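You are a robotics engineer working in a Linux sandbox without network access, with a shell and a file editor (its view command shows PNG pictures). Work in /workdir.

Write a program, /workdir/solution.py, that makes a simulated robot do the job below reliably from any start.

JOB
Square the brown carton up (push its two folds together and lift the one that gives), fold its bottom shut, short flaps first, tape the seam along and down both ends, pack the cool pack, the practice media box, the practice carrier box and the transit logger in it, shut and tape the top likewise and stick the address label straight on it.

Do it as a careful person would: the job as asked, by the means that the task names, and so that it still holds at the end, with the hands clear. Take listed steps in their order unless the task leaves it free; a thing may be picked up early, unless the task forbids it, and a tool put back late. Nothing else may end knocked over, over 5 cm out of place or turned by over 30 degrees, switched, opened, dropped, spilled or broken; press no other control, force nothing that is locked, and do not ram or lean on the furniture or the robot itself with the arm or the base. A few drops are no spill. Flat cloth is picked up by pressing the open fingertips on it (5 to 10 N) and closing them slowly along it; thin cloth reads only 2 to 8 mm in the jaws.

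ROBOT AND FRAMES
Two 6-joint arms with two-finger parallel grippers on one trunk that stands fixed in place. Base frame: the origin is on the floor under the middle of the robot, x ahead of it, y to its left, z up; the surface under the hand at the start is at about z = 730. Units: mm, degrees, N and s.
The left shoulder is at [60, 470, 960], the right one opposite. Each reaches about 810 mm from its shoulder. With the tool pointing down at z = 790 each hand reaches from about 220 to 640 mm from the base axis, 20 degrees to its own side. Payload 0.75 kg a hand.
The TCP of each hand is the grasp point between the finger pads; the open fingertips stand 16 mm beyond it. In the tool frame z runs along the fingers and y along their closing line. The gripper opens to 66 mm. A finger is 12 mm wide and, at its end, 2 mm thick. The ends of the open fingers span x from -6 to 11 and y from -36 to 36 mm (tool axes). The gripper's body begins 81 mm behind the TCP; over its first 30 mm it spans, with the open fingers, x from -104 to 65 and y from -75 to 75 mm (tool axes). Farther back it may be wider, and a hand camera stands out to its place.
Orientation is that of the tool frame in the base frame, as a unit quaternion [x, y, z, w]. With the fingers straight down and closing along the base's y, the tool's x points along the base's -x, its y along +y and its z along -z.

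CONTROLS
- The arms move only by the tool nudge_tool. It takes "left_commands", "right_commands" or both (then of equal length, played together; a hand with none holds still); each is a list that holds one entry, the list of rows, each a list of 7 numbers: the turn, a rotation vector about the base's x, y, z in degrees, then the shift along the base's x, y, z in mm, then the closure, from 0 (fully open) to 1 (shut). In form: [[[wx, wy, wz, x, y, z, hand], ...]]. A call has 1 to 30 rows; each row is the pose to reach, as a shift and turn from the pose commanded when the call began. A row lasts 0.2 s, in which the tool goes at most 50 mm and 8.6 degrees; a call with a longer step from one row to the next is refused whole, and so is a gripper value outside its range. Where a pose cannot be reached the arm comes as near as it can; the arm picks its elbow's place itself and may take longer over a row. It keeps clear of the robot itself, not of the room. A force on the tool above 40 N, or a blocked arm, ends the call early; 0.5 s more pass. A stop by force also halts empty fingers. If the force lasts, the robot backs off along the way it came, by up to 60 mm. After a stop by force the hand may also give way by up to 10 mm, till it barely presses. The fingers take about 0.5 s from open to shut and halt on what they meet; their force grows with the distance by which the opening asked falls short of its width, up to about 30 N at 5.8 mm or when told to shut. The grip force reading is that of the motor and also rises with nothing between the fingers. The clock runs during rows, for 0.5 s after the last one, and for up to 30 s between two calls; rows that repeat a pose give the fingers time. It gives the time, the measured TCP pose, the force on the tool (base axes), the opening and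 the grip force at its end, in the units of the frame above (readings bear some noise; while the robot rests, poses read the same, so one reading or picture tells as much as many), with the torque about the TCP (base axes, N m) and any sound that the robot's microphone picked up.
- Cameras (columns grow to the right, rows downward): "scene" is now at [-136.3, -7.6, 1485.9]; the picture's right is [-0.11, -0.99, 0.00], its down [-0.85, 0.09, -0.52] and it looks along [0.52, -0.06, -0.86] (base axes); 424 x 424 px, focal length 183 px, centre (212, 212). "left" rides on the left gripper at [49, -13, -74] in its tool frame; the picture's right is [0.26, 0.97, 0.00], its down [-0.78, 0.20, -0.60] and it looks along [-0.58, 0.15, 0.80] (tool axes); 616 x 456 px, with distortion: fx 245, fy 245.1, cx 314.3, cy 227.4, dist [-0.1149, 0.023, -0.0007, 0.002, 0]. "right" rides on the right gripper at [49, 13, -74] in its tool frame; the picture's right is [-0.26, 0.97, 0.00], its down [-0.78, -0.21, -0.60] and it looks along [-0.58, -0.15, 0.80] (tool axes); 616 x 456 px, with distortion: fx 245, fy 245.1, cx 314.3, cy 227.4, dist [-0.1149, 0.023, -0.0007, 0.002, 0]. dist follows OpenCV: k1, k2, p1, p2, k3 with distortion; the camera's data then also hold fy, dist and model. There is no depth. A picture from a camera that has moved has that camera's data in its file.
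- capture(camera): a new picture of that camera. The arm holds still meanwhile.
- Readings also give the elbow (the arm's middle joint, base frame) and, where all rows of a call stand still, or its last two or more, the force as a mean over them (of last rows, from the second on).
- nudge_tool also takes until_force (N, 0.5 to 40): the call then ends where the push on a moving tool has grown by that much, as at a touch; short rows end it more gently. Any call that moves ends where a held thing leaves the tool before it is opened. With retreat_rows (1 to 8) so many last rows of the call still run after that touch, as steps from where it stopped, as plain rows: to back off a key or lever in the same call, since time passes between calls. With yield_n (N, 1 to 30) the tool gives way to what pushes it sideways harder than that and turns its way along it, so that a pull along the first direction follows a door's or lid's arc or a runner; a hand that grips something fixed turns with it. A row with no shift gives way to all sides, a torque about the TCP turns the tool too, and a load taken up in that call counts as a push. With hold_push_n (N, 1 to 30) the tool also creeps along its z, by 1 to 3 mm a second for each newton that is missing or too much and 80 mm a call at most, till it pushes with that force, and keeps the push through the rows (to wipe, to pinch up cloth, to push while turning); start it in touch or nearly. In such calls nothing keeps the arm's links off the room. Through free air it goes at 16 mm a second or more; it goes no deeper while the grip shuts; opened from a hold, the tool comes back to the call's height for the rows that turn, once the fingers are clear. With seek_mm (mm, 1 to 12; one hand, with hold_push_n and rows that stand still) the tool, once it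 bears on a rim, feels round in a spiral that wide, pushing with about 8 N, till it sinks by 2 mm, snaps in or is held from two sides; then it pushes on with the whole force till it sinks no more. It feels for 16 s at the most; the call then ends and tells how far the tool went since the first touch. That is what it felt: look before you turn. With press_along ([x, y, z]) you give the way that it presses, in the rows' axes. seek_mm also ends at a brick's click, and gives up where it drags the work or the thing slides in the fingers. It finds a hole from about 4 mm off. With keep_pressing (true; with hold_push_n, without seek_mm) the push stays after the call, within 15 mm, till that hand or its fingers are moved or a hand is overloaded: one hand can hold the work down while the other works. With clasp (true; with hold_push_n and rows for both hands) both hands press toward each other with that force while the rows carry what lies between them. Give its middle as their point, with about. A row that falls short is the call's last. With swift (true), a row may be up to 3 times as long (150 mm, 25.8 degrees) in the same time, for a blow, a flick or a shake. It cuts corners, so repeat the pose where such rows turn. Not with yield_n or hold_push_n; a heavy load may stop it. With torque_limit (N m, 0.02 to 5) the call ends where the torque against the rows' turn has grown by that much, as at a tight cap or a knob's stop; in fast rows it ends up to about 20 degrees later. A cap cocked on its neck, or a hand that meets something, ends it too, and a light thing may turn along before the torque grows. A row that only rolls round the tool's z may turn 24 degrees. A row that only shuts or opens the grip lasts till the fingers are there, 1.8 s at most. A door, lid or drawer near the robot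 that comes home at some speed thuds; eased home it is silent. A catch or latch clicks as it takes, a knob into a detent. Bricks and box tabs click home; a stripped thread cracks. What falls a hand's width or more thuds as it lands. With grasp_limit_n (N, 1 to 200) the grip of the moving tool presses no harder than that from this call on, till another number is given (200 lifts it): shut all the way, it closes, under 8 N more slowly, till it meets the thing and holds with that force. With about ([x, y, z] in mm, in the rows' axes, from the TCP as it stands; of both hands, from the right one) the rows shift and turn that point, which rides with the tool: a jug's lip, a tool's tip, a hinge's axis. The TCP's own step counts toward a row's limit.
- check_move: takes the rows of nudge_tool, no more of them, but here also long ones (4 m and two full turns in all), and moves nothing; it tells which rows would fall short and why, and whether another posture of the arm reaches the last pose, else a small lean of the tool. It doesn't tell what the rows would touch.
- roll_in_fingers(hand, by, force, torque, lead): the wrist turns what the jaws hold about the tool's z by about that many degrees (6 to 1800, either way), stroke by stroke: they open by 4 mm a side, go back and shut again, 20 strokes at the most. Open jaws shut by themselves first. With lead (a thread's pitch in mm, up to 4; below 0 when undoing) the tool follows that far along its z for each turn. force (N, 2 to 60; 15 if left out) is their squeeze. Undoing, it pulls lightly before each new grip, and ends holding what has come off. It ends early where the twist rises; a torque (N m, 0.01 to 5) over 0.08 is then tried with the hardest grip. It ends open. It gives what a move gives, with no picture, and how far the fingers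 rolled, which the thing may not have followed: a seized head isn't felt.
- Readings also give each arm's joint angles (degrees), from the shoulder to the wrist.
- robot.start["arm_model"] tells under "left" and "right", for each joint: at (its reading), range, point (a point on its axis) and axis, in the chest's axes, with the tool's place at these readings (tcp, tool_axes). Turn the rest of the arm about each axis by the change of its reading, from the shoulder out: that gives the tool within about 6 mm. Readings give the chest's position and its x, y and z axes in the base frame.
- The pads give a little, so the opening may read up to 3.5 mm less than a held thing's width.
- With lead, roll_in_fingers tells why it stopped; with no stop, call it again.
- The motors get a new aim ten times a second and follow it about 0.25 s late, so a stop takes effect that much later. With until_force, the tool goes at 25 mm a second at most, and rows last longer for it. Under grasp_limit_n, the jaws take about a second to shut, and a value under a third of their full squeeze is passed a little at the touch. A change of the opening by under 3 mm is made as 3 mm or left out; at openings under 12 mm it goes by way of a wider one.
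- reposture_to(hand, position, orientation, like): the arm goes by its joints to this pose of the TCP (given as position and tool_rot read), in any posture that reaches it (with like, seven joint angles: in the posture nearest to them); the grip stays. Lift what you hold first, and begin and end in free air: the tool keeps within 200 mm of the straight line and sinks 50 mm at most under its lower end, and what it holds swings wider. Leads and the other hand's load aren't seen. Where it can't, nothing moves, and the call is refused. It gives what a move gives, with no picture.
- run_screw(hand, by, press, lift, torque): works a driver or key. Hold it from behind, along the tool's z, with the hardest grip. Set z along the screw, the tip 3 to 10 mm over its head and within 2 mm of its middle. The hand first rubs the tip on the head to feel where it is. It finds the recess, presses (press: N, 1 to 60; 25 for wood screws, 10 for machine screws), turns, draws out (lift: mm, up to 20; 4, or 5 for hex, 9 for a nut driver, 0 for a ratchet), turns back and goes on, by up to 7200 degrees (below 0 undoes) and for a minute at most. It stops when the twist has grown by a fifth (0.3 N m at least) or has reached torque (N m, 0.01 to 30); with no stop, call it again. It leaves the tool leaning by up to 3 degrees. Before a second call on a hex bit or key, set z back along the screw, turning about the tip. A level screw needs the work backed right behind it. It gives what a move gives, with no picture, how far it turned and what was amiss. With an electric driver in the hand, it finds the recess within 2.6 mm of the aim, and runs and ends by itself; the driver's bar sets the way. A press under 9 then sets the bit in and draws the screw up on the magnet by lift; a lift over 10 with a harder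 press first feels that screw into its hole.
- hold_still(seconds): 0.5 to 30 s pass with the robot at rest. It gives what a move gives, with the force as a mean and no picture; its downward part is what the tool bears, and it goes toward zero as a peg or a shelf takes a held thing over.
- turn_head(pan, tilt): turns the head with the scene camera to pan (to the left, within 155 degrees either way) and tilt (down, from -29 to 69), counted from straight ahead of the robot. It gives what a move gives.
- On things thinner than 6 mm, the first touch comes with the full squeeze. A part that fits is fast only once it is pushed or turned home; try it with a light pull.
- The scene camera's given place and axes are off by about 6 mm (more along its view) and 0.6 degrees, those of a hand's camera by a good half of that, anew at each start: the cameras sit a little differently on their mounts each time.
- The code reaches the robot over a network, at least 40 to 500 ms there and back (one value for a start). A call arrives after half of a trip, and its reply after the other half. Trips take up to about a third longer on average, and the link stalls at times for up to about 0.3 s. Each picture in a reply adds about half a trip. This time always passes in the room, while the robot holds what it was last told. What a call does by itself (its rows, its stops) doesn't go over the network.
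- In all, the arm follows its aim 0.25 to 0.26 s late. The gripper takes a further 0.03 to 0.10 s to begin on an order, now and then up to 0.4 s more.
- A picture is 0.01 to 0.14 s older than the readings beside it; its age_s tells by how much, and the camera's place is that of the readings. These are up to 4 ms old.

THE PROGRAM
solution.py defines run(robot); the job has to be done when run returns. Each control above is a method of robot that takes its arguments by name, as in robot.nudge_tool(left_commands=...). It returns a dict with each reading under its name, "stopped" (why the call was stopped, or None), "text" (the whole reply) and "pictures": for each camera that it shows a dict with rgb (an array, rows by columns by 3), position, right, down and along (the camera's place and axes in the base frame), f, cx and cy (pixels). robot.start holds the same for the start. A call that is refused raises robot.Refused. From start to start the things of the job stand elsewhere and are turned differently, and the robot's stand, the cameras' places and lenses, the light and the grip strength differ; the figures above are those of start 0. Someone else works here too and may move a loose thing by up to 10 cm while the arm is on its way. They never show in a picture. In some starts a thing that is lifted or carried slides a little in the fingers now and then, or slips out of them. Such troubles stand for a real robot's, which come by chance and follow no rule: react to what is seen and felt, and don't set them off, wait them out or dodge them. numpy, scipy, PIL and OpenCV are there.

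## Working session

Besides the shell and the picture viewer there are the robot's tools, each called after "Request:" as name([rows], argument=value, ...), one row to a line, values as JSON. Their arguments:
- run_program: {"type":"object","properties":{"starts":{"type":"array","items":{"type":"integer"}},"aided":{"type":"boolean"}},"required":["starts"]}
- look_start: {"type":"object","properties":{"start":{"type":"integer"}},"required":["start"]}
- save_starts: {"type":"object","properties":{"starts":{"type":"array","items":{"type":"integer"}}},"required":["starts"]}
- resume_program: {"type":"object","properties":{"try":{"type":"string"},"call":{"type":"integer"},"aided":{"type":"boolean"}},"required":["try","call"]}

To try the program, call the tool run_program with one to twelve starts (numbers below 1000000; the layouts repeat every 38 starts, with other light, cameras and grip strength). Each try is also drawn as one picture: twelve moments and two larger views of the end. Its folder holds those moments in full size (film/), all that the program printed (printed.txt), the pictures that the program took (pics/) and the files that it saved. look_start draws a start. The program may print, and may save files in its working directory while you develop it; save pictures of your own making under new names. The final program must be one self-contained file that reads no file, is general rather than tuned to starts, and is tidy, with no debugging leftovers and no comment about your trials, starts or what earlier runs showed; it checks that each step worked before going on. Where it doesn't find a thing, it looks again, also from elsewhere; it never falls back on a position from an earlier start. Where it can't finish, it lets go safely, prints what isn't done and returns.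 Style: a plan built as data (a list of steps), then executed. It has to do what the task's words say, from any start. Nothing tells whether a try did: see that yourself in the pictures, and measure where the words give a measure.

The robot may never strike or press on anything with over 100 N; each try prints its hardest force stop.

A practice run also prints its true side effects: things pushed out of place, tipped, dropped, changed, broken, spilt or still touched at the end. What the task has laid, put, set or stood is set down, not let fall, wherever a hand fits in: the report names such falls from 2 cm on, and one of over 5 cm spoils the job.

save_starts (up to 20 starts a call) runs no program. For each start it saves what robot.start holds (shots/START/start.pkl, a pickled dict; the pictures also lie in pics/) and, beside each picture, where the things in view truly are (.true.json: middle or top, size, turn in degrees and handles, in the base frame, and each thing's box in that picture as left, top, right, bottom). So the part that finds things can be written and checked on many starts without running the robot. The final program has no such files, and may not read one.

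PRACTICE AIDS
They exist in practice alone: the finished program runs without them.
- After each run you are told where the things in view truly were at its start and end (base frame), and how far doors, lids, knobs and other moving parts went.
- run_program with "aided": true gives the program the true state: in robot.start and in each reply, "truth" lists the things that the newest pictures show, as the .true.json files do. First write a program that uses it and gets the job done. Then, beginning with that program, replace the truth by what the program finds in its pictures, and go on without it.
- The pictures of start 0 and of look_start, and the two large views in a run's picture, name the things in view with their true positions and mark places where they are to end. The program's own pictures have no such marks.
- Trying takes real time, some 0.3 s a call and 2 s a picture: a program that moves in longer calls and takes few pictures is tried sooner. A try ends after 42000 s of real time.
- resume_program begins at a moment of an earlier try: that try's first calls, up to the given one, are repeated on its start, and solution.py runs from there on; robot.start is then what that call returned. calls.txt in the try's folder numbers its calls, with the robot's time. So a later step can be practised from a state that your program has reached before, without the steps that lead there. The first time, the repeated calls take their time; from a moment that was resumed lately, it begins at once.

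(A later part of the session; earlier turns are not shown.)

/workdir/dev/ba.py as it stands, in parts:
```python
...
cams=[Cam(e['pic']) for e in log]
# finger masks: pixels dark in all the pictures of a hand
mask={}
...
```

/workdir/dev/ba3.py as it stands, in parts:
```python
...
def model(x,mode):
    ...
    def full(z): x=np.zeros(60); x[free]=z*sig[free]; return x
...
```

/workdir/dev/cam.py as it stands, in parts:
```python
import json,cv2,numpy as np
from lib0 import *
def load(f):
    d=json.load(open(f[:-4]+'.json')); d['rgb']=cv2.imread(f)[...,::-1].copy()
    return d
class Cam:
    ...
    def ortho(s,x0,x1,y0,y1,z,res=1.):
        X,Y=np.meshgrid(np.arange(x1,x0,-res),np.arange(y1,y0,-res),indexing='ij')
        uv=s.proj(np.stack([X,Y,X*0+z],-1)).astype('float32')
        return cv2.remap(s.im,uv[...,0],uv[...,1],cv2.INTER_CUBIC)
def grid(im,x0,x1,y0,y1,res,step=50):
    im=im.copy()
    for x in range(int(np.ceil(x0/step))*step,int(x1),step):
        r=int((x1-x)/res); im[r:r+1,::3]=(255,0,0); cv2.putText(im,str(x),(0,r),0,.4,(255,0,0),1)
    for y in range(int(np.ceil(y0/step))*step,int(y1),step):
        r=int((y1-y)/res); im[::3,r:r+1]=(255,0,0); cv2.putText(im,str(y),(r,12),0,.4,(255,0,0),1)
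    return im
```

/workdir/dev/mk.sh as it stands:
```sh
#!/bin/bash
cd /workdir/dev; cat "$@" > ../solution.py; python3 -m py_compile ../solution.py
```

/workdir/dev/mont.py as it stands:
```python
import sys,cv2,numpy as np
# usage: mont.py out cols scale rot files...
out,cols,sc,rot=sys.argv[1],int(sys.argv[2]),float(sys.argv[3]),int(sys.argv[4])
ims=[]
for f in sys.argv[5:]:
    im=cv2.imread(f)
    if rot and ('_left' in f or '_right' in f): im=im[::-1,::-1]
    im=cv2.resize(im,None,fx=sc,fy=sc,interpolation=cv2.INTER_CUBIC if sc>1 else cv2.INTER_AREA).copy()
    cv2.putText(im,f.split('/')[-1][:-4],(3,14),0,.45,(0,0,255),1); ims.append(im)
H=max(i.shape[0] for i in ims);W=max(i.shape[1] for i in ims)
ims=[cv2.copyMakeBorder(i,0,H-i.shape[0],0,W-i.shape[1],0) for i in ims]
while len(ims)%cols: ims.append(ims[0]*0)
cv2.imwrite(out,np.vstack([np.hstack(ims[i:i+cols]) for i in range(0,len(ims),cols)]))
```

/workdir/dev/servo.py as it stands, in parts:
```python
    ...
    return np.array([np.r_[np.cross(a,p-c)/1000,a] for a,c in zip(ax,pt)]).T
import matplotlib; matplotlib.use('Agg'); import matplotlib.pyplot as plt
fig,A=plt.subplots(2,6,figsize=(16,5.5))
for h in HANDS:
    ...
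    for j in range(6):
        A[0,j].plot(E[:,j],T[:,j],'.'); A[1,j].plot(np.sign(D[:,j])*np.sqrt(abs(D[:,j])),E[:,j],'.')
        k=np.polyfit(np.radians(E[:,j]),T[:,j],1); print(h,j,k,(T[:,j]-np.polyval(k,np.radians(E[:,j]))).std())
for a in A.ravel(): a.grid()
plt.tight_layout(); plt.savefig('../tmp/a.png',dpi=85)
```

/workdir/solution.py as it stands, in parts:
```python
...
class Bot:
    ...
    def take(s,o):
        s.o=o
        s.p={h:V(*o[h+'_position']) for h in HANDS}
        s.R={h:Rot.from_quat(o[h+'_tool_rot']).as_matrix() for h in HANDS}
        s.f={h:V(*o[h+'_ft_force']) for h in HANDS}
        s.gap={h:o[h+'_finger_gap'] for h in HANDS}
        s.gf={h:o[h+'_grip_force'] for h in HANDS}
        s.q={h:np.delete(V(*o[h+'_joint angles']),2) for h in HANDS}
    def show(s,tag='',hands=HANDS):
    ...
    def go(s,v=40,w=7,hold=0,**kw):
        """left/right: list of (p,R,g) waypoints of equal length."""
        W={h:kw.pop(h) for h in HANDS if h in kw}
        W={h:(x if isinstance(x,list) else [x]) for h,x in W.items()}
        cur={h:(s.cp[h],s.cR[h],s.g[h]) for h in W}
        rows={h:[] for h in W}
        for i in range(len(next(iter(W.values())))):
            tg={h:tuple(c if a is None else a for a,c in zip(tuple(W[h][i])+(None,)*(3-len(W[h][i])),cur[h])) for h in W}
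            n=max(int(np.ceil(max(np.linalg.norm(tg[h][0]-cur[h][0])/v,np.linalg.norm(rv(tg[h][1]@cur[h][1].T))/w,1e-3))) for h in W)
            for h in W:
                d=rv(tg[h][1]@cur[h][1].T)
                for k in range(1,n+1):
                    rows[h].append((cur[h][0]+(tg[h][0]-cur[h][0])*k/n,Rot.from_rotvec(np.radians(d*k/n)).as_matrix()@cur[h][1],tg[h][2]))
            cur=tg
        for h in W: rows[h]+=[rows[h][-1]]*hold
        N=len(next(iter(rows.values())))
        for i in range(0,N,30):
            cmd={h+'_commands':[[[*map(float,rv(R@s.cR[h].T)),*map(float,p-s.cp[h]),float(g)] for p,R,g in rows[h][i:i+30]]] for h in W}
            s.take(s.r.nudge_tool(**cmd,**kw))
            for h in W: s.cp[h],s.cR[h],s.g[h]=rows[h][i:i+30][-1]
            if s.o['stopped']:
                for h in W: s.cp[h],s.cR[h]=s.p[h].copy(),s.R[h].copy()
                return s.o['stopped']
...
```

```bash
cd /workdir/dev; cat > plot.py <<'EOF'
import cv2,numpy as np
COL=[(200,0,0),(0,0,220),(0,150,0),(0,140,220),(160,0,160),(0,0,0)]
def panel(series,w=260,h=240,title='',line=False,equal=False):
    im=np.full((h,w,3),255,'uint8'); X=np.concatenate([s[0] for s in series]); Y=np.concatenate([s[1] for s in series])
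    x0,x1,y0,y1=X.min(),X.max()+1e-9,Y.min(),Y.max()+1e-9
    if equal:
        k=max((x1-x0)/(w-50),(y1-y0)/(h-40)); x1=x0+k*(w-50); y1=y0+k*(h-40)
    f=lambda x,y:(int(40+(x-x0)/(x1-x0)*(w-50)),int(h-20-(y-y0)/(y1-y0)*(h-40)))
    cv2.line(im,f(x0,0),f(x1,0),(200,200,200)); cv2.line(im,f(0,y0),f(0,y1),(200,200,200))
    for s,c in zip(series,COL*9):
        P=[f(x,y) for x,y in zip(*s)]
        if line: cv2.polylines(im,[np.array(P)],False,c,1)
        else:
            for p in P: cv2.circle(im,p,2,c,-1)
    for t,p in ((f'{y1:.3g}',(0,24)),(f'{y0:.3g}',(0,h-20)),(f'{x0:.3g}',(35,h-4)),(f'{x1:.3g}',(w-40,h-4)),(title,(60,12))): cv2.putText(im,t,p,0,.4,(0,0,0))
    return im
EOF
python3 - <<'EOF'
s=open('servo.py').read()
s=s.replace("import matplotlib; matplotlib.use('Agg'); import matplotlib.pyplot as plt\nfig,A=plt.subplots(2,6,figsize=(16,5.5))","from plot import *\nA=[[[] for j in range(6)] for i in range(2)]")
s=s.replace("A[0,j].plot(E[:,j],T[:,j],'.'); A[1,j].plot(np.sign(D[:,j])*np.sqrt(abs(D[:,j])),E[:,j],'.')","A[0][j].append((E[:,j],T[:,j])); A[1][j].append((np.sign(D[:,j])*np.sqrt(abs(D[:,j])),E[:,j]))")
s=s[:s.index('for a in A.ravel')]+"cv2.imwrite('../tmp/a.png',np.vstack([np.hstack([panel(a) for a in r]) for r in A]))\n"
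open('servo.py','w').write(s)
EOF
python3 servo.py
```

```text
left 0 [-20.5    0.13] 0.4137019501546087
left 1 [-14.85   0.16] 0.3677451848411786
left 2 [-107.48    0.03] 1.1558915599274735
left 3 [9.96 0.12] 0.20883747359552116
left 4 [18.8  -0.08] 0.8082093042826597
left 5 [-0.17  0.  ] 0.024317296298523708
right 0 [-32.93   0.06] 0.4228566514441901
right 1 [-82.75  -0.13] 1.3493051680255828
right 2 [-29.45   0.12] 1.332544200885751
right 3 [-3.62 -0.02] 0.2199828012564384
right 4 [19.73  0.49] 1.0207321481643477
right 5 [ 0.49 -0.  ] 0.029303505949533105
```

View /workdir/tmp/a.png

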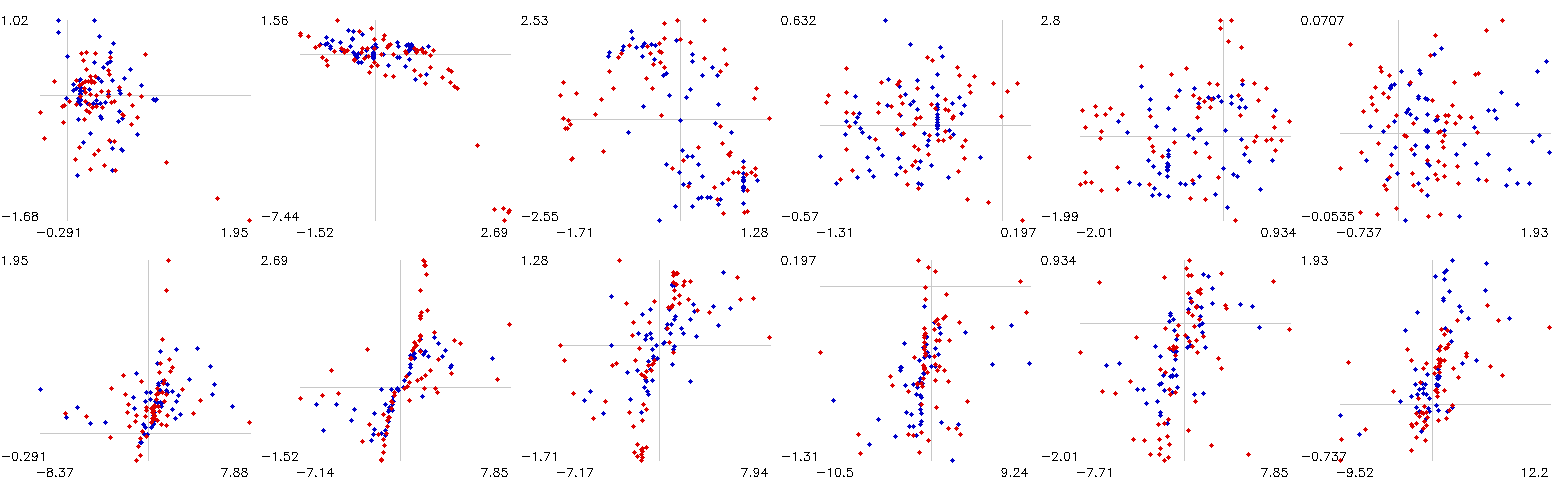

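```bash
cd /workdir
cd dev; cat > lib.py <<'EOF'
import numpy as np, cv2, pickle, time
from scipy.spatial.transform import Rotation as Rot
np.set_printoptions(precision=1, suppress=True, linewidth=200)
HANDS=('left','right')
SH={'left':np.array([60.,470,960]),'right':np.array([60.,-470,960])}
L1,L2,L3=305.9,300.,199.7
OFF=11.25
LIM=np.array([[-175,175],[-104,70],[2,178],[-175,175],[-105,126],[-175,175.]])
def V(*a): return np.array(a,float)
X,Y,Z=np.eye(3)
def norm(v): return float(np.linalg.norm(v))
def unit(v): v=np.asarray(v,float); return v/np.linalg.norm(v)
def rot(axis,a): return Rot.from_rotvec(unit(axis)*np.radians(a)).as_matrix()
def cs(a): return np.cos(np.radians(a)),np.sin(np.radians(a))
def Rx(a): c,s=cs(a); return np.array([[1,0,0],[0,c,-s],[0,s,c]])
def Ry(a): c,s=cs(a); return np.array([[c,0,s],[0,1,0],[-s,0,c]])
def Rz(a): c,s=cs(a); return np.array([[c,-s,0],[s,c,0],[0,0,1]])
def rv(R): return np.degrees(Rot.from_matrix(R).as_rotvec())
def vr(v): return Rot.from_rotvec(np.radians(v)).as_matrix()
def frame(z,y=None,x=None):
    z=unit(z)
    if y is not None:
        x=unit(np.cross(y,z)); y=np.cross(z,x)
    else:
        y=unit(np.cross(z,x)); x=np.cross(y,z)
    return np.column_stack([x,y,z])
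DOWN=frame((0,0,-1),(0,1,0))
def fk(h,q):
    sg=-1 if h=='left' else 1
    R1=Rz(sg*q[0]); R3=R1@Ry(q[1]+q[2]); R=R3@Rz(sg*q[3])@Ry(q[4])@Rz(sg*q[5])
    return SH[h]+(R1@Ry(q[1]+OFF))[:,2]*L1+R3[:,2]*L2+R[:,2]*L3,R
def ik(h,p,R,near=None):
    sg=-1 if h=='left' else 1
    w=p-R[:,2]*L3-SH[h]
    yaw=np.degrees(np.arctan2(w[1],w[0])); r=np.hypot(w[0],w[1]); d=np.linalg.norm(w)
    el=np.degrees(np.arccos(np.clip((d*d-L1*L1-L2*L2)/(2*L1*L2),-1,1)))
    a=np.degrees(np.arctan2(r,w[2]))-np.degrees(np.arctan2(L2*np.sin(np.radians(el)),L1+L2*np.cos(np.radians(el))))
    M=(Rz(yaw)@Ry(a+el)).T@R
    out=[]
    for s in (1,-1):
        b=s*np.degrees(np.arccos(np.clip(M[2,2],-1,1)))
        c=np.degrees(np.arctan2(s*M[1,2],s*M[0,2])); e=np.degrees(np.arctan2(s*M[2,1],-s*M[2,0]))
        out.append(np.array([sg*yaw,a-OFF,el+OFF,sg*c,b,sg*e]))
    return out[0] if near is None else min(out,key=lambda q:abs(q-near).sum())
def margin(q): return min((q-LIM[:,0]).min(),(LIM[:,1]-q).min(),q[2]-OFF-8)
OFFS={'left':V(.07,-.1,-.09,1.68,-2.09,-1),'right':V(-1.7,-.21,.28,2.61,.99,-.12)}
class Bot:
    def __init__(s,robot):
        s.r=robot; s.off=dict(OFFS); s.take(robot.start)
        s.cp={h:s.p[h].copy() for h in HANDS}; s.cR={h:s.R[h].copy() for h in HANDS}
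        s.g={h:(0. if s.gap[h]>64 else 1. if s.gf[h]>5 else 1-s.gap[h]/66) for h in HANDS}
    def shift(s,h,p,R,sg):
        q=ik(h,p,R,s.q[h]); p0,R0=fk(h,q); p1,R1=fk(h,q+sg*s.off[h])
        return p+p1-p0,R1@R0.T@R
    def take(s,o):
        s.o=o; s.q={h:np.delete(V(*o[h+'_joint angles']),2) for h in HANDS}; s.p={}; s.R={}; s.raw={}
        for h in HANDS:
            s.raw[h]=V(*o[h+'_position']),Rot.from_quat(o[h+'_tool_rot']).as_matrix()
            s.p[h],s.R[h]=s.shift(h,*s.raw[h],1)
        s.f={h:V(*o[h+'_ft_force']) for h in HANDS}
        s.gap={h:o[h+'_finger_gap'] for h in HANDS}
        s.gf={h:o[h+'_grip_force'] for h in HANDS}
        for k,v in o.items():
            if 'sound' in k or 'heard' in k: print('SOUND',v)
    def show(s,tag='',hands=HANDS):
        for h in ([hands] if isinstance(hands,str) else hands):
            print(f"{tag} t={s.o['clock']:.0f} {h[0]} p={s.p[h]} e={s.p[h]-s.cp[h]} er={rv(s.R[h]@s.cR[h].T)} f={s.f[h]} gap={s.gap[h]} q={s.q[h].round().astype(int)}",(s.o.get('stopped') or '')[:90])
    def go(s,v=40,w=7,hold=0,**kw):
        """left/right: list of (p,R,g) waypoints of equal length."""
        W={h:kw.pop(h) for h in HANDS if h in kw}
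        W={h:(x if isinstance(x,list) else [x]) for h,x in W.items()}
        cur={h:(s.cp[h],s.cR[h],s.g[h]) for h in W}
        rows={h:[] for h in W}
        for i in range(len(next(iter(W.values())))):
            tg={h:tuple(c if a is None else a for a,c in zip(tuple(W[h][i])+(None,)*(3-len(W[h][i])),cur[h])) for h in W}
            n=max(int(np.ceil(max(norm(tg[h][0]-cur[h][0])/v,norm(rv(tg[h][1]@cur[h][1].T))/w,1e-3))) for h in W)
            for h in W:
                d=rv(tg[h][1]@cur[h][1].T)
                for k in range(1,n+1):
                    rows[h].append((cur[h][0]+(tg[h][0]-cur[h][0])*k/n,vr(d*k/n)@cur[h][1],tg[h][2]))
            cur=tg
        for h in W:
            rows[h]+=[rows[h][-1]]*hold
            m=min(margin(ik(h,p,R,s.q[h])) for p,R,g in rows[h])
            if m<1: print('LIMIT',h,m,ik(h,*rows[h][-1][:2],s.q[h]))
        N=len(next(iter(rows.values())))
        for i in range(0,N,30):
            cmd={}
            for h in W:
                p0,R0=s.shift(h,s.cp[h],s.cR[h],-1); cmd[h+'_commands']=[[]]
                for p,R,g in rows[h][i:i+30]:
                    p,R=s.shift(h,p,R,-1); cmd[h+'_commands'][0].append([*map(float,rv(R@R0.T)),*map(float,p-p0),float(g)])
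            s.take(s.r.nudge_tool(**cmd,**kw))
            for h in W: s.cp[h],s.cR[h],s.g[h]=rows[h][i:i+30][-1]
            if s.o['stopped']:
                print('STOP',s.o['stopped'][:110])
                for h in W: s.cp[h],s.cR[h]=s.p[h].copy(),s.R[h].copy()
                return s.o['stopped']
    def settle(s,hands=HANDS,tol=1.5,n=3,axes=None):
        hands=[hands] if isinstance(hands,str) else hands
        for i in range(n):
            W={}
            for h in hands:
                e=s.cp[h]-s.p[h]; r=rv(s.cR[h]@s.R[h].T)
                if axes is not None: e=e*axes
                if norm(e)>tol or norm(r)>tol*.6: W[h]=(s.cp[h]+e*.9,vr(r*.9)@s.cR[h])
            if not W: break
            keep=dict(s.cp),dict(s.cR); s.go(**W); s.cp,s.cR=keep
    def jump(s,h,p,R,like=None):
        q=ik(h,p,R,like)-s.off[h]; pp,RR=fk(h,q)
        s.take(s.r.reposture_to(hand=h,position=list(pp),orientation=list(Rot.from_matrix(RR).as_quat()),like=list(np.insert(q,2,0))))
        s.cp[h],s.cR[h]=p,R
    def cap(s,cam='scene'):
        o=s.r.capture(camera=cam); s.truth={t['name']:t for t in o.get('truth',[])}
        return o['pictures'][cam]
    def box(s,tag='',cam='scene'):
        s.cap(cam); T=s.truth; c=T.get('brown carton')
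        print(tag,'BOX',c and (c['centre'],c['yaw'],c['tilt']),' '.join(''.join(w[0] for w in n.split()[2:])+'=%d'%t['now'] for n,t in sorted(T.items(),key=lambda a:a[0].split()[::-1]) if 'now' in t))
CAMP={'left':V(49,-13,-74),'right':V(49,13,-74)}
CAMA={'left':V(-.58,.15,.80),'right':V(-.58,-.15,.80)}
CAMR={'left':V(.26,.97,0),'right':V(-.26,.97,0)}
def aim(h,eye,target,right):
    Rc=frame(V(*target)-V(*eye),x=right); Rt=frame(CAMA[h],x=CAMR[h]); R=Rc@Rt.T
    return V(*eye)-R@CAMP[h],R
def tip(p,R,g=None): return (V(*p)-R[:,2]*16,R,g)
EOF
cat > e5.py <<'EOF'
def run(robot):
    b=Bot(robot)
    RL=Rx(-30)@Rz(90)@DOWN; RR=Rx(25)@Rz(-90)@DOWN
    b.go(left=[(V(350,200,950),DOWN),tip((420,112,800),RL)],right=[(V(350,-250,950),DOWN),tip((420,-295,820),RR)]); b.show('a'); b.settle(); b.show('b')
    b.go(left=tip((420,112,745),RL),right=tip((420,-295,745),RR)); b.settle(); b.show('c')
    for h in HANDS:
        b.go(**{h:(b.cp[h]-Z*30,)},until_force=4,v=3); print(h,'tip',b.p[h]+b.R[h][:,2]*16); b.show('d',h)
    z={h:b.p[h][2]+b.R[h][2,2]*16 for h in HANDS}
    b.go(left=tip((420,101,z['left']+1),RL),right=tip((420,-280,z['right']+2),RR),v=5); b.show('e'); b.box()
    b.go(right=tip((420,-265,z['right']+3),RR),v=5); b.show('f'); b.box(); b.cap('right'); b.cap('left')
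    for th in (8,20,35,50,65):
        c,s=cs(th); b.go(right=tip((420,-125-138*c,728+138*s),RR),v=8); b.show(th); b.box()
    b.cap('left'); b.cap('right')
    b.go(right=(b.cp['right']+V(0,-110,20),),v=8); b.box('rel')
    robot.hold_still(seconds=10); b.box('rel')
EOF
./mk.sh lib.py e5.py
```

```text
(no output)
```

Request:
run_program(starts=[3], aided=true)

```text
start 3: the program ran to its end; ended at 44 s after 32 calls; force stops 0; side effects: course carton left is still touched; picture: runs/007_start3/film.png
truly, at the start (base frame, mm): brown carton middle [420.0, -15.0, 732.0], turned -90.0 degrees; cool pack middle [367.0, 174.0, 742.0], turned 162.0 degrees; brown carton inside top [375.0, -15.0, 808.0], turned -90.0 degrees; practice media box middle [363.0, 392.0, 749.0], turned -106.0 degrees; practice carrier box middle [549.0, 256.0, 743.0], turned -108.0 degrees; transit logger middle [432.0, 276.0, 739.0], turned 107.0 degrees; address label middle [375.0, -535.0, 806.0], turned -90.0 degrees; brown carton back bottom flap middle [331.0, -165.0, 741.0], turned to 0.0 degrees (shut 90.0, open 0.0); brown carton back wall middle [420.0, -165.0, 741.0], turned to 178.0 degrees (shut 90.0, open 0.0); brown carton front bottom flap middle [331.0, -15.0, 732.0], turned to 0.0 degrees (shut 90.0, open 0.0); brown carton left bottom flap middle [335.0, 20.0, 738.0], turned to 0.0 degrees (shut 90.0, open 0.0); brown carton left wall middle [420.0, 20.0, 738.0], turned to 2.0 degrees (shut 90.0, open 0.0); brown carton back top flap middle [509.0, -165.0, 741.0], turned to 0.0 degrees (shut 90.0, open 0.0); brown carton front top flap middle [509.0, -15.0, 732.0], turned to 0.0 degrees (shut 90.0, open 0.0); brown carton left top flap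 middle [505.0, 20.0, 738.0], turned to 0.0 degrees (shut 90.0, open 0.0); blue tape gun middle [444.0, -391.0, 759.0], turned 10.0 degrees
truly, at the end (base frame, mm): brown carton middle [417.0, -7.0, 732.0], turned -89.0 degrees; cool pack middle [367.0, 174.0, 742.0], turned 162.0 degrees; brown carton inside top [372.0, -8.0, 808.0], turned -89.0 degrees; practice media box middle [363.0, 392.0, 749.0], turned -106.0 degrees; transit logger middle [432.0, 276.0, 739.0], turned 107.0 degrees; address label middle [375.0, -535.0, 806.0], turned -90.0 degrees; brown carton left wall middle [416.0, 28.0, 738.0], turned to 2.0 degrees (shut 90.0, open 0.0); brown carton left top flap middle [501.0, 30.0, 738.0], turned to 0.0 degrees (shut 90.0, open 0.0); brown carton left bottom flap middle [331.0, 27.0, 738.0], turned to 0.0 degrees (shut 90.0, open 0.0); brown carton front top flap middle [506.0, -5.0, 732.0], turned to 0.0 degrees (shut 90.0, open 0.0); brown carton front bottom flap middle [328.0, -9.0, 732.0], turned to -0.0 degrees (shut 90.0, open 0.0); blue tape gun middle [445.0, -401.0, 759.0], turned 9.0 degrees; brown carton right wall middle [421.0, -192.0, 734.0], turned to 2.0 degrees (shut 90.0, open 0.0); brown carton back wall middle [420.0, -157.0, 741.0], turned to 178.0 degrees (shut 90.0, open 0.0); brown carton right top flap middle [506.0, -190.0, 734.0], turned to -0.0 degrees (shut 90.0, open 0.0); brown carton right bottom flap middle [336.0, -194.0, 734.0], turned to -0.0 degrees (shut 90.0, open 0.0)
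truly, parts that move: brown carton back bottom flap turns from 90 (shut) to 0 (open) degrees: 0 at the start, 0 to 0 on the way, 0 at the end; brown carton back wall turns from 90 (shut) to 0 (open) degrees: 178 at the start, 178 to 178 on the way, 178 at the end; brown carton front bottom flap turns from 90 (shut) to 0 (open) degrees: 0 at the start, 0 to 0 on the way, -0 at the end; brown carton left bottom flap turns from 90 (shut) to 0 (open) degrees: 0 at the start, 0 to 0 on the way, 0 at the end; brown carton left wall turns from 90 (shut) to 0 (open) degrees: 2 at the start, 2 to 2 on the way, 2 at the end; brown carton back top flap turns from 90 (shut) to 0 (open) degrees: 0 at the start, 0 to 0 on the way, 0 at the end; brown carton front top flap turns from 90 (shut) to 0 (open) degrees: 0 at the start, 0 to 0 on the way, 0 at the end; brown carton left top flap turns from 90 (shut) to 0 (open) degrees: 0 at the start, 0 to 0 on the way, 0 at the end
 -0.2  0.2] f=[-5.4  4.5  1.3] gap=66.0 q=[36 42 97 47 35 87] 
e t=16 r p=[ 418.3 -290.8  753.7] e=[-1.7 -4.  -1.4] er=[-0.2  1.  -1.2] f=[-1.5 -1.8 -0.2] gap=66.0 q=[ 16  32 115  42  35  69] 
 BOX ([419.0, -13.0, 732.0], -89.0, 0) bbf=0 fbf=0 lbf=0 btf=0 ftf=0 ltf=0 bw=178 lw=2
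f t=18 l p=[421.5 110.8 748. ] e=[1.5 1.8 2.2] er=[ 0.  -0.2  0.3] f=[-5.   4.1  3.4] gap=66.0 q=[36 42 97 47 35 87] 
f t=18 r p=[ 419.3 -278.7  756. ] e=[-0.7 -7.  -0.2] er=[-0.3  0.9 -1.5] f=[-2.3 -1.9  0. ] gap=66.0 q=[ 18  32 114  41  34  72] 
 BOX ([417.0, -7.0, 732.0], -89.0, 0) bbf=0 fbf=0 lbf=0 btf=0 ftf=0 ltf=0 bw=178 lw=2
8 t=20 l p=[421.6 110.8 748. ] e=[1.6 1.8 2.2] er=[ 0.  -0.2  0.3] f=[-4.5  4.6  2.7] gap=66.0 q=[36 42 97 47 35 87] 
8 t=20 r p=[ 419.2 -278.2  756.5] e=[-0.8 -9.8 -5.2] er=[-0.6  1.2 -2. ] f=[ 0.3 -1.4 -2.7] gap=66.0 q=[ 19  32 114  41  34  73] 
 BOX ([417.0, -7.0, 732.0], -89.0, 0) bbf=0 fbf=0 lbf=0 btf=0 ftf=0 ltf=0 rtf=0 bw=178 lw=2
20 t=22 l p=[421.7 110.8 748. ] e=[1.7 1.8 2.2] er=[-0.  -0.1  0.4] f=[-5.2  3.8  2.9] gap=66.0 q=[36 42 97 47 35 87] 
20 t=22 r p=[ 417.1 -267.2  782.3] e=[-2.9 -5.7 -7.3] er=[-0.6  1.5 -0.9] f=[-0.1  0.1 -4.1] gap=66.0 q=[ 20  28 113  37  38  78] 
 BOX ([417.0, -7.0, 732.0], -89.0, 0) bbf=0 fbf=0 lbf=0 btf=0 ftf=0 ltf=0 rtf=0 bw=178 lw=2
35 t=24 l p=[421.7 110.8 748. ] e=[1.7 1.8 2.2] er=[-0.  -0.1  0.4] f=[-5.   3.8  2.8] gap=66.0 q=[36 42 97 47 35 87] 
35 t=24 r p=[ 417.9 -250.6  815. ] e=[-2.1 -5.8 -6.7] er=[-0.7  1.5 -1. ] f=[ 0.1  0.3 -4.9] gap=66.0 q=[ 22  24 111  33  41  86] 
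 BOX ([417.0, -7.0, 732.0], -89.0, 0) bbf=0 fbf=0 lbf=0 btf=0 ftf=0 ltf=0 rtf=0 bw=178 lw=2
50 t=26 l p=[421.7 110.8 748. ] e=[1.7 1.8 2.2] er=[ 0.  -0.2  0.3] f=[-5.7  3.5  2.2] gap=66.0 q=[36 42 97 47 35 87] 
50 t=26 r p=[ 418.6 -225.8  839.7] e=[-1.4 -5.4 -8.5] er=[-0.7  1.5 -1. ] f=[ 0.7  0.  -5. ] gap=66.0 q=[ 26  22 108  30  44  93] 
 BOX ([417.0, -7.0, 732.0], -89.0, 0) bbf=0 fbf=0 lbf=0 btf=0 ftf=0 ltf=0 rtf=0 bw=178 lw=2
65 t=28 l p=[421.7 110.8 748.1] e=[1.7 1.8 2.3] er=[-0.  -0.2  0.3] f=[-5.1  4.9  3.4] gap=66.0 q=[36 42 97 47 35 87] 
65 t=28 r p=[ 420.3 -194.9  859.7] e=[ 0.3 -4.8 -7.8] er=[-1.1  1.3 -0.9] f=[ 0.  -1.3 -4.2] gap=66.0 q=[ 30  22 103  27  46 100] 
 BOX ([417.0, -7.0, 732.0], -89.0, 0) bbf=0 fbf=0 lbf=0 btf=0 ftf=0 ltf=0 rtf=0 bw=178 lw=2
rel BOX ([417.0, -7.0, 732.0], -89.0, 0) bbf=0 fbf=0 lbf=0 btf=0 ftf=0 ltf=0 bw=178 lw=2
rel BOX ([417.0, -7.0, 732.0], -89.0, 0) bbf=0 fbf=0 lbf=0 btf=0 ftf=0 ltf=0 bw=178 lw=2
```

```bash
cd /workdir; head -16 runs/007_start3/printed.txt | cut -c1-170 | tail -12; python3 dev/mont.py tmp/a.png 2 .8 1 $(ls runs/007_start3/pics/*_{left,right}.png | sort | sed -n '3,4p')
```

```text
c t=11 l p=[420.1 119.6 758.9] e=[ 0.1 -0.4  0. ] er=[-0.  -0.1  0.1] f=[-0.4  0.8  3.1] gap=66.0 q=[35 40 98 46 36 87] 
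c t=11 r p=[ 419.5 -299.4  759.5] e=[-0.5  2.4  0. ] er=[ 0.3 -0.3  1. ] f=[-6.4  1.8 11.7] gap=65.8 q=[ 15  30 116  42  36  66] 
STOP stopped in row 6 (left hand): the force on the tool changed by as much as was asked; the commanded pose now li
left tip [417.2 112.  731. ]
d t=13 l p=[417.3 119.9 744.9] e=[0. 0. 0.] er=[0. 0. 0.] f=[ 0.2 -1.4  0.5] gap=66.0 q=[35 41 98 48 35 86] stopped in row 6 (left hand): the force on the tool changed by
STOP stopped in row 5 (right hand): the force on the tool changed by as much as was asked; the commanded pose now l
right tip [ 418.2 -290.2  738.6]
d t=15 r p=[ 418.3 -297.   753.1] e=[0. 0. 0.] er=[0. 0. 0.] f=[0.7 2.  0.6] gap=66.0 q=[ 15  32 116  43  35  64] stopped in row 5 (right hand): the force on the tool cha
e t=16 l p=[421.4 110.6 748. ] e=[1.4 1.6 2.2] er=[ 0.  -0.2  0.2] f=[-5.4  4.5  1.3] gap=66.0 q=[36 42 97 47 35 87] 
e t=16 r p=[ 418.3 -290.8  753.7] e=[-1.7 -4.  -1.4] er=[-0.2  1.  -1.2] f=[-1.5 -1.8 -0.2] gap=66.0 q=[ 16  32 115  42  35  69] 
 BOX ([419.0, -13.0, 732.0], -89.0, 0) bbf=0 fbf=0 lbf=0 btf=0 ftf=0 ltf=0 bw=178 lw=2
f t=18 l p=[421.5 110.8 748. ] e=[1.5 1.8 2.2] er=[ 0.  -0.2  0.3] f=[-5.   4.1  3.4] gap=66.0 q=[36 42 97 47 35 87] 
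```

View /workdir/tmp/a.png

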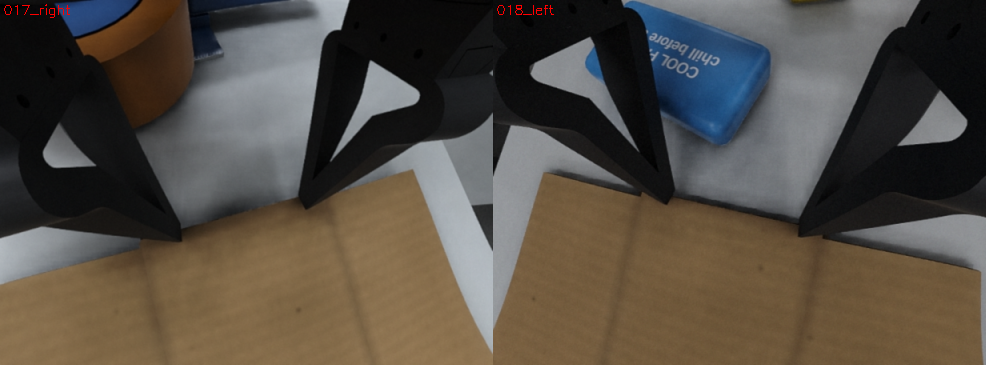

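```bash
cd /workdir/dev; sed -i 's/from lib0 import \*/from lib import */' cam.py; cat >> cam.py <<'EOF'
def fixcam(c,h,q,off=OFFS):
    p0,R0=fk(h,q); p1,R1=fk(h,q+off[h]); D=R1@R0.T
    c.p=p1+D@(c.p-p0); c.R=D@c.R; return c
EOF
python3 - <<'EOF'
from cam import *
log=pickle.load(open('../runs/005_start3/cal.pkl','rb'))
s=Cam(log[0]['pic']); e=log[3]; c=fixcam(Cam(e['pic']),'right',e['q']['right'])
print(s.p,c.p)
out=[]
for z in (730,800,833):
    for cc in (s,c):
        out.append(grid(cc.ortho(0,450,-300,200,z,2),0,450,-300,200,2))
top=np.hstack(out)
big=grid(s.ortho(100,1100,-900,700,730,2.5),100,1100,-900,700,2.5,100)
e=log[4+16+1]; c=fixcam(Cam(e['pic']),'right',e['q']['right'])
big2=grid(c.ortho(100,1100,-900,700,730,2.5),100,1100,-900,700,2.5,100)
b=np.hstack([big,big2]); b=cv2.copyMakeBorder(b,0,0,0,top.shape[1]-b.shape[1],0)
cv2.imwrite('../tmp/a.png',np.vstack([top,b])[...,::-1])
EOF
```

```text
[-142.2   -8.5 1480.6] [ 370.6 -116.7 1034.7]
```

View /workdir/tmp/a.png

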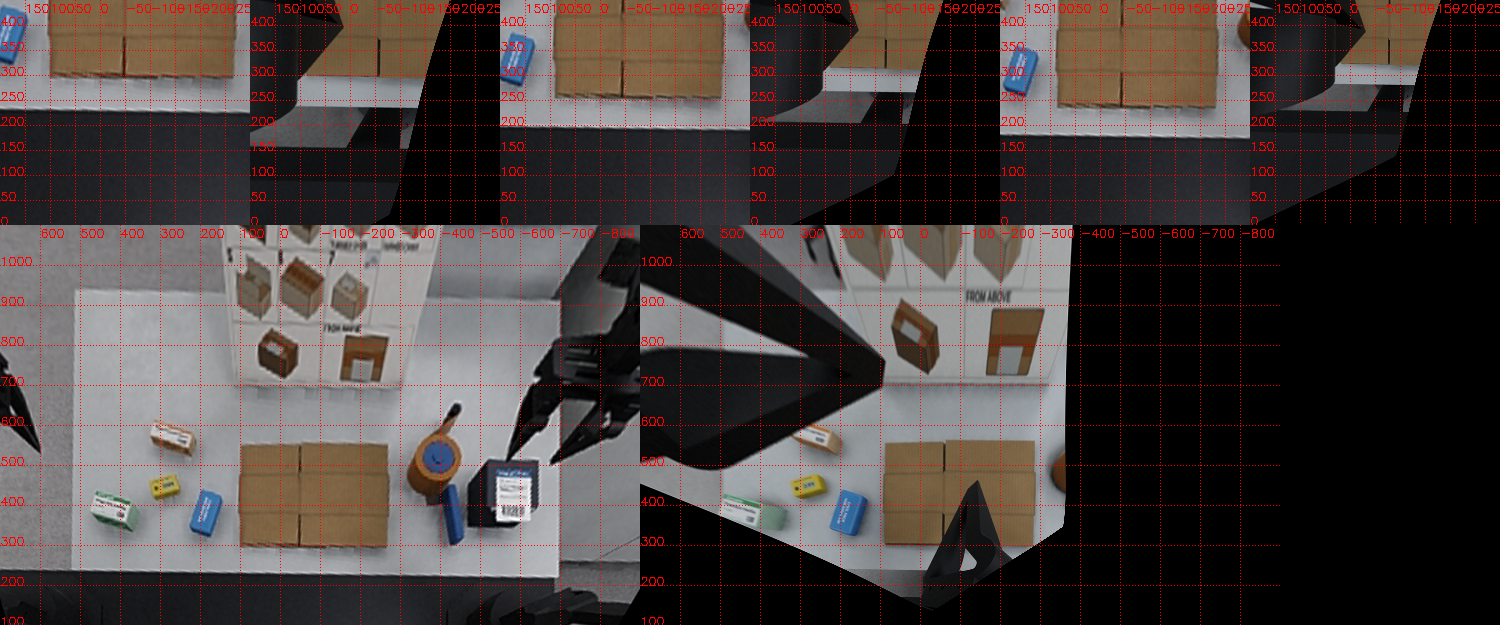

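```bash
cd /workdir/dev
cat > e5.py <<'EOF'
def run(robot):
    b=Bot(robot)
    RL=Rx(-30)@Rz(90)@DOWN; RR=Rx(8)@Rz(-90)@DOWN
    b.go(left=[(V(350,200,950),DOWN),tip((420,112,800),RL),tip((420,112,745),RL)],right=[(V(350,-250,950),DOWN),tip((415,-285,820),RR),tip((415,-285,750),RR)]);  b.settle()
    for h in HANDS:
        b.go(**{h:(b.cp[h]-Z*30,)},until_force=4,v=3); print(h,'tip',b.p[h]+b.R[h][:,2]*16)
    z={h:b.p[h][2]+b.R[h][2,2]*16 for h in HANDS}
    b.go(left=tip((420,98,z['left']-1),RL),right=tip((420,-270,z['right']+1),RR),v=5)
    b.go(right=tip((420,-250,z['right']+1),RR),v=5); b.show('f'); b.box()
    for th in (8,20,35,50,65):
        c,s=cs(th); b.go(right=tip((420,-125-125*c,730+125*s),Rx(8+th*.5)@Rz(-90)@DOWN),v=5); b.show(th,'right'); b.box()
    b.cap('left'); b.cap('right')
    b.go(right=(b.cp['right']+V(0,-110,20),),v=8); b.box('rel')
    robot.hold_still(seconds=10); b.box('rel')
EOF
./mk.sh lib.py e5.py
```

```text
(no output)
```

Request:
run_program(starts=[3], aided=true)

```text
start 3: the program ran to its end; ended at 41 s after 25 calls; force stops 0; side effects: none; picture: runs/008_start3/film.png
truly, at the start (base frame, mm): brown carton middle [420.0, -15.0, 732.0], turned -90.0 degrees; cool pack middle [367.0, 174.0, 742.0], turned 162.0 degrees; brown carton inside top [375.0, -15.0, 808.0], turned -90.0 degrees; practice media box middle [363.0, 392.0, 749.0], turned -106.0 degrees; practice carrier box middle [549.0, 256.0, 743.0], turned -108.0 degrees; transit logger middle [432.0, 276.0, 739.0], turned 107.0 degrees; address label middle [375.0, -535.0, 806.0], turned -90.0 degrees; brown carton back bottom flap middle [331.0, -165.0, 741.0], turned to 0.0 degrees (shut 90.0, open 0.0); brown carton back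 wall middle [420.0, -165.0, 741.0], turned to 178.0 degrees (shut 90.0, open 0.0); brown carton front bottom flap middle [331.0, -15.0, 732.0], turned to 0.0 degrees (shut 90.0, open 0.0); brown carton left bottom flap middle [335.0, 20.0, 738.0], turned to 0.0 degrees (shut 90.0, open 0.0); brown carton left wall middle [420.0, 20.0, 738.0], turned to 2.0 degrees (shut 90.0, open 0.0); brown carton back top flap middle [509.0, -165.0, 741.0], turned to 0.0 degrees (shut 90.0, open 0.0); brown carton front top flap middle [509.0, -15.0, 732.0], turned to 0.0 degrees (shut 90.0, open 0.0); brown carton left top flap middle [505.0, 20.0, 738.0], turned to 0.0 degrees (shut 90.0, open 0.0); blue tape gun middle [444.0, -391.0, 759.0], turned 10.0 degrees
truly, at the end (base frame, mm): brown carton middle [420.0, -15.0, 732.0], turned -90.0 degrees; cool pack middle [367.0, 174.0, 742.0], turned 162.0 degrees; brown carton inside top [375.0, -15.0, 808.0], turned -90.0 degrees; practice media box middle [363.0, 392.0, 749.0], turned -106.0 degrees; transit logger middle [432.0, 276.0, 739.0], turned 107.0 degrees; address label middle [375.0, -535.0, 806.0], turned -90.0 degrees; brown carton left wall middle [420.0, 20.0, 738.0], turned to 2.0 degrees (shut 90.0, open 0.0); brown carton left bottom flap middle [335.0, 20.0, 738.0], turned to 0.0 degrees (shut 90.0, open 0.0); brown carton left top flap middle [505.0, 20.0, 738.0], turned to 0.0 degrees (shut 90.0, open 0.0); blue tape gun middle [444.0, -391.0, 759.0], turned 10.0 degrees; brown carton front bottom flap middle [331.0, -15.0, 732.0], turned to 0.0 degrees (shut 90.0, open 0.0); brown carton front top flap middle [509.0, -15.0, 732.0], turned to 0.0 degrees (shut 90.0, open 0.0); brown carton right wall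 middle [420.0, -200.0, 734.0], turned to 2.0 degrees (shut 90.0, open 0.0); brown carton back wall middle [420.0, -165.0, 741.0], turned to 178.0 degrees (shut 90.0, open 0.0); brown carton right bottom flap middle [335.0, -200.0, 734.0], turned to -0.0 degrees (shut 90.0, open 0.0); brown carton back top flap middle [509.0, -165.0, 741.0], turned to 0.0 degrees (shut 90.0, open 0.0)
truly, parts that move: brown carton back bottom flap turns from 90 (shut) to 0 (open) degrees: 0 at the start, 0 to 0 on the way, 0 at the end; brown carton back wall turns from 90 (shut) to 0 (open) degrees: 178 at the start, 178 to 178 on the way, 178 at the end; brown carton front bottom flap turns from 90 (shut) to 0 (open) degrees: 0 at the start, 0 to 0 on the way, 0 at the end; brown carton left bottom flap turns from 90 (shut) to 0 (open) degrees: 0 at the start, 0 to 0 on the way, 0 at the end; brown carton left wall turns from 90 (shut) to 0 (open) degrees: 2 at the start, 2 to 2 on the way, 2 at the end; brown carton back top flap turns from 90 (shut) to 0 (open) degrees: 0 at the start, 0 to 0 on the way, 0 at the end; brown carton front top flap turns from 90 (shut) to 0 (open) degrees: 0 at the start, 0 to 0 on the way, 0 at the end; brown carton left top flap turns from 90 (shut) to 0 (open) degrees: 0 at the start, 0 to 0 on the way, 0 at the end
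STOP stopped in row 6 (left hand): the force on the tool changed by as much as was asked; the commanded pose now li
left tip [420.2 111.2 731.7]
STOP stopped in row 5 (right hand): the force on the tool changed by as much as was asked; the commanded pose now l
right tip [ 413.8 -285.4  742.3]
f t=15 l p=[419.7 107.5 747.3] e=[-0.3  1.5  2.9] er=[-0.2  0.3  0.1] f=[-4.9  4.   3.9] gap=66.0 q=[36 42 96 47 35 88] 
f t=15 r p=[ 421.2 -252.4  762. ] e=[ 1.2 -0.1  2.8] er=[ 0.1 -0.1  0. ] f=[-6.1 -3.   2. ] gap=66.0 q=[ 29  32 106   9  37 109] 
 BOX ([420.0, -15.0, 732.0], -90.0, 0) bbf=0 fbf=0 lbf=0 btf=0 ftf=0 ltf=0 bw=178 lw=2
8 t=16 r p=[ 420.7 -252.5  760.4] e=[ 0.7 -0.4 -2.6] er=[-0.4  0.3  0.4] f=[ 4.9  2.8 -3.4] gap=66.0 q=[ 28  32 108  15  36 102] 
 BOX ([420.0, -15.0, 732.0], -90.0, 0) bbf=0 fbf=0 lbf=0 btf=0 ftf=0 ltf=0 bw=178 lw=2
20 t=18 r p=[ 420.8 -247.1  782.8] e=[ 0.8  0.3 -5.1] er=[-0.6  0.4  0.1] f=[ 5.9  3.6 -5. ] gap=66.0 q=[ 26  29 109  24  37  94] 
 BOX ([420.0, -15.0, 732.0], -90.0, 0) bbf=0 fbf=0 lbf=0 btf=0 ftf=0 ltf=0 bw=178 lw=2
35 t=20 r p=[ 419.9 -233.   811.6] e=[-0.1  1.3 -4.5] er=[-0.3  0.5  0. ] f=[ 5.8  2.9 -3.7] gap=66.0 q=[ 24  25 110  35  40  85] 
 BOX ([420.0, -15.0, 732.0], -90.0, 0) bbf=0 fbf=0 lbf=0 btf=0 ftf=0 ltf=0 bw=178 lw=2
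50 t=23 r p=[ 419.3 -214.4  832.6] e=[-0.7 -0.4 -6.6] er=[-0.5  1.  -0.2] f=[ 3.2  1.4 -3.9] gap=66.0 q=[ 24  24 110  44  42  79] 
 BOX ([420.0, -15.0, 732.0], -90.0, 0) bbf=0 fbf=0 lbf=0 btf=0 ftf=0 ltf=0 bw=178 lw=2
65 t=25 r p=[ 418.7 -190.4  847.9] e=[-1.3 -2.2 -7.6] er=[-0.8  1.1 -0.5] f=[ 1.6  1.1 -3.6] gap=66.0 q=[ 24  24 110  54  44  72] 
 BOX ([420.0, -15.0, 732.0], -90.0, 0) bbf=0 fbf=0 lbf=0 btf=0 ftf=0 ltf=0 bw=178 lw=2
rel BOX ([420.0, -15.0, 732.0], -90.0, 0) bbf=0 fbf=0 lbf=0 btf=0 ftf=0 ltf=0 bw=178 lw=2
rel BOX ([420.0, -15.0, 732.0], -90.0, 0) bbf=0 fbf=0 lbf=0 btf=0 ftf=0 ltf=0 bw=178 lw=2
```

```bash
cd /workdir/dev; sed -i 's/415,-285/415,-295/g; s/tip((420,112,/tip((420,115,/g' e5.py; ./mk.sh lib.py e5.py
```

```text
(no output)
```

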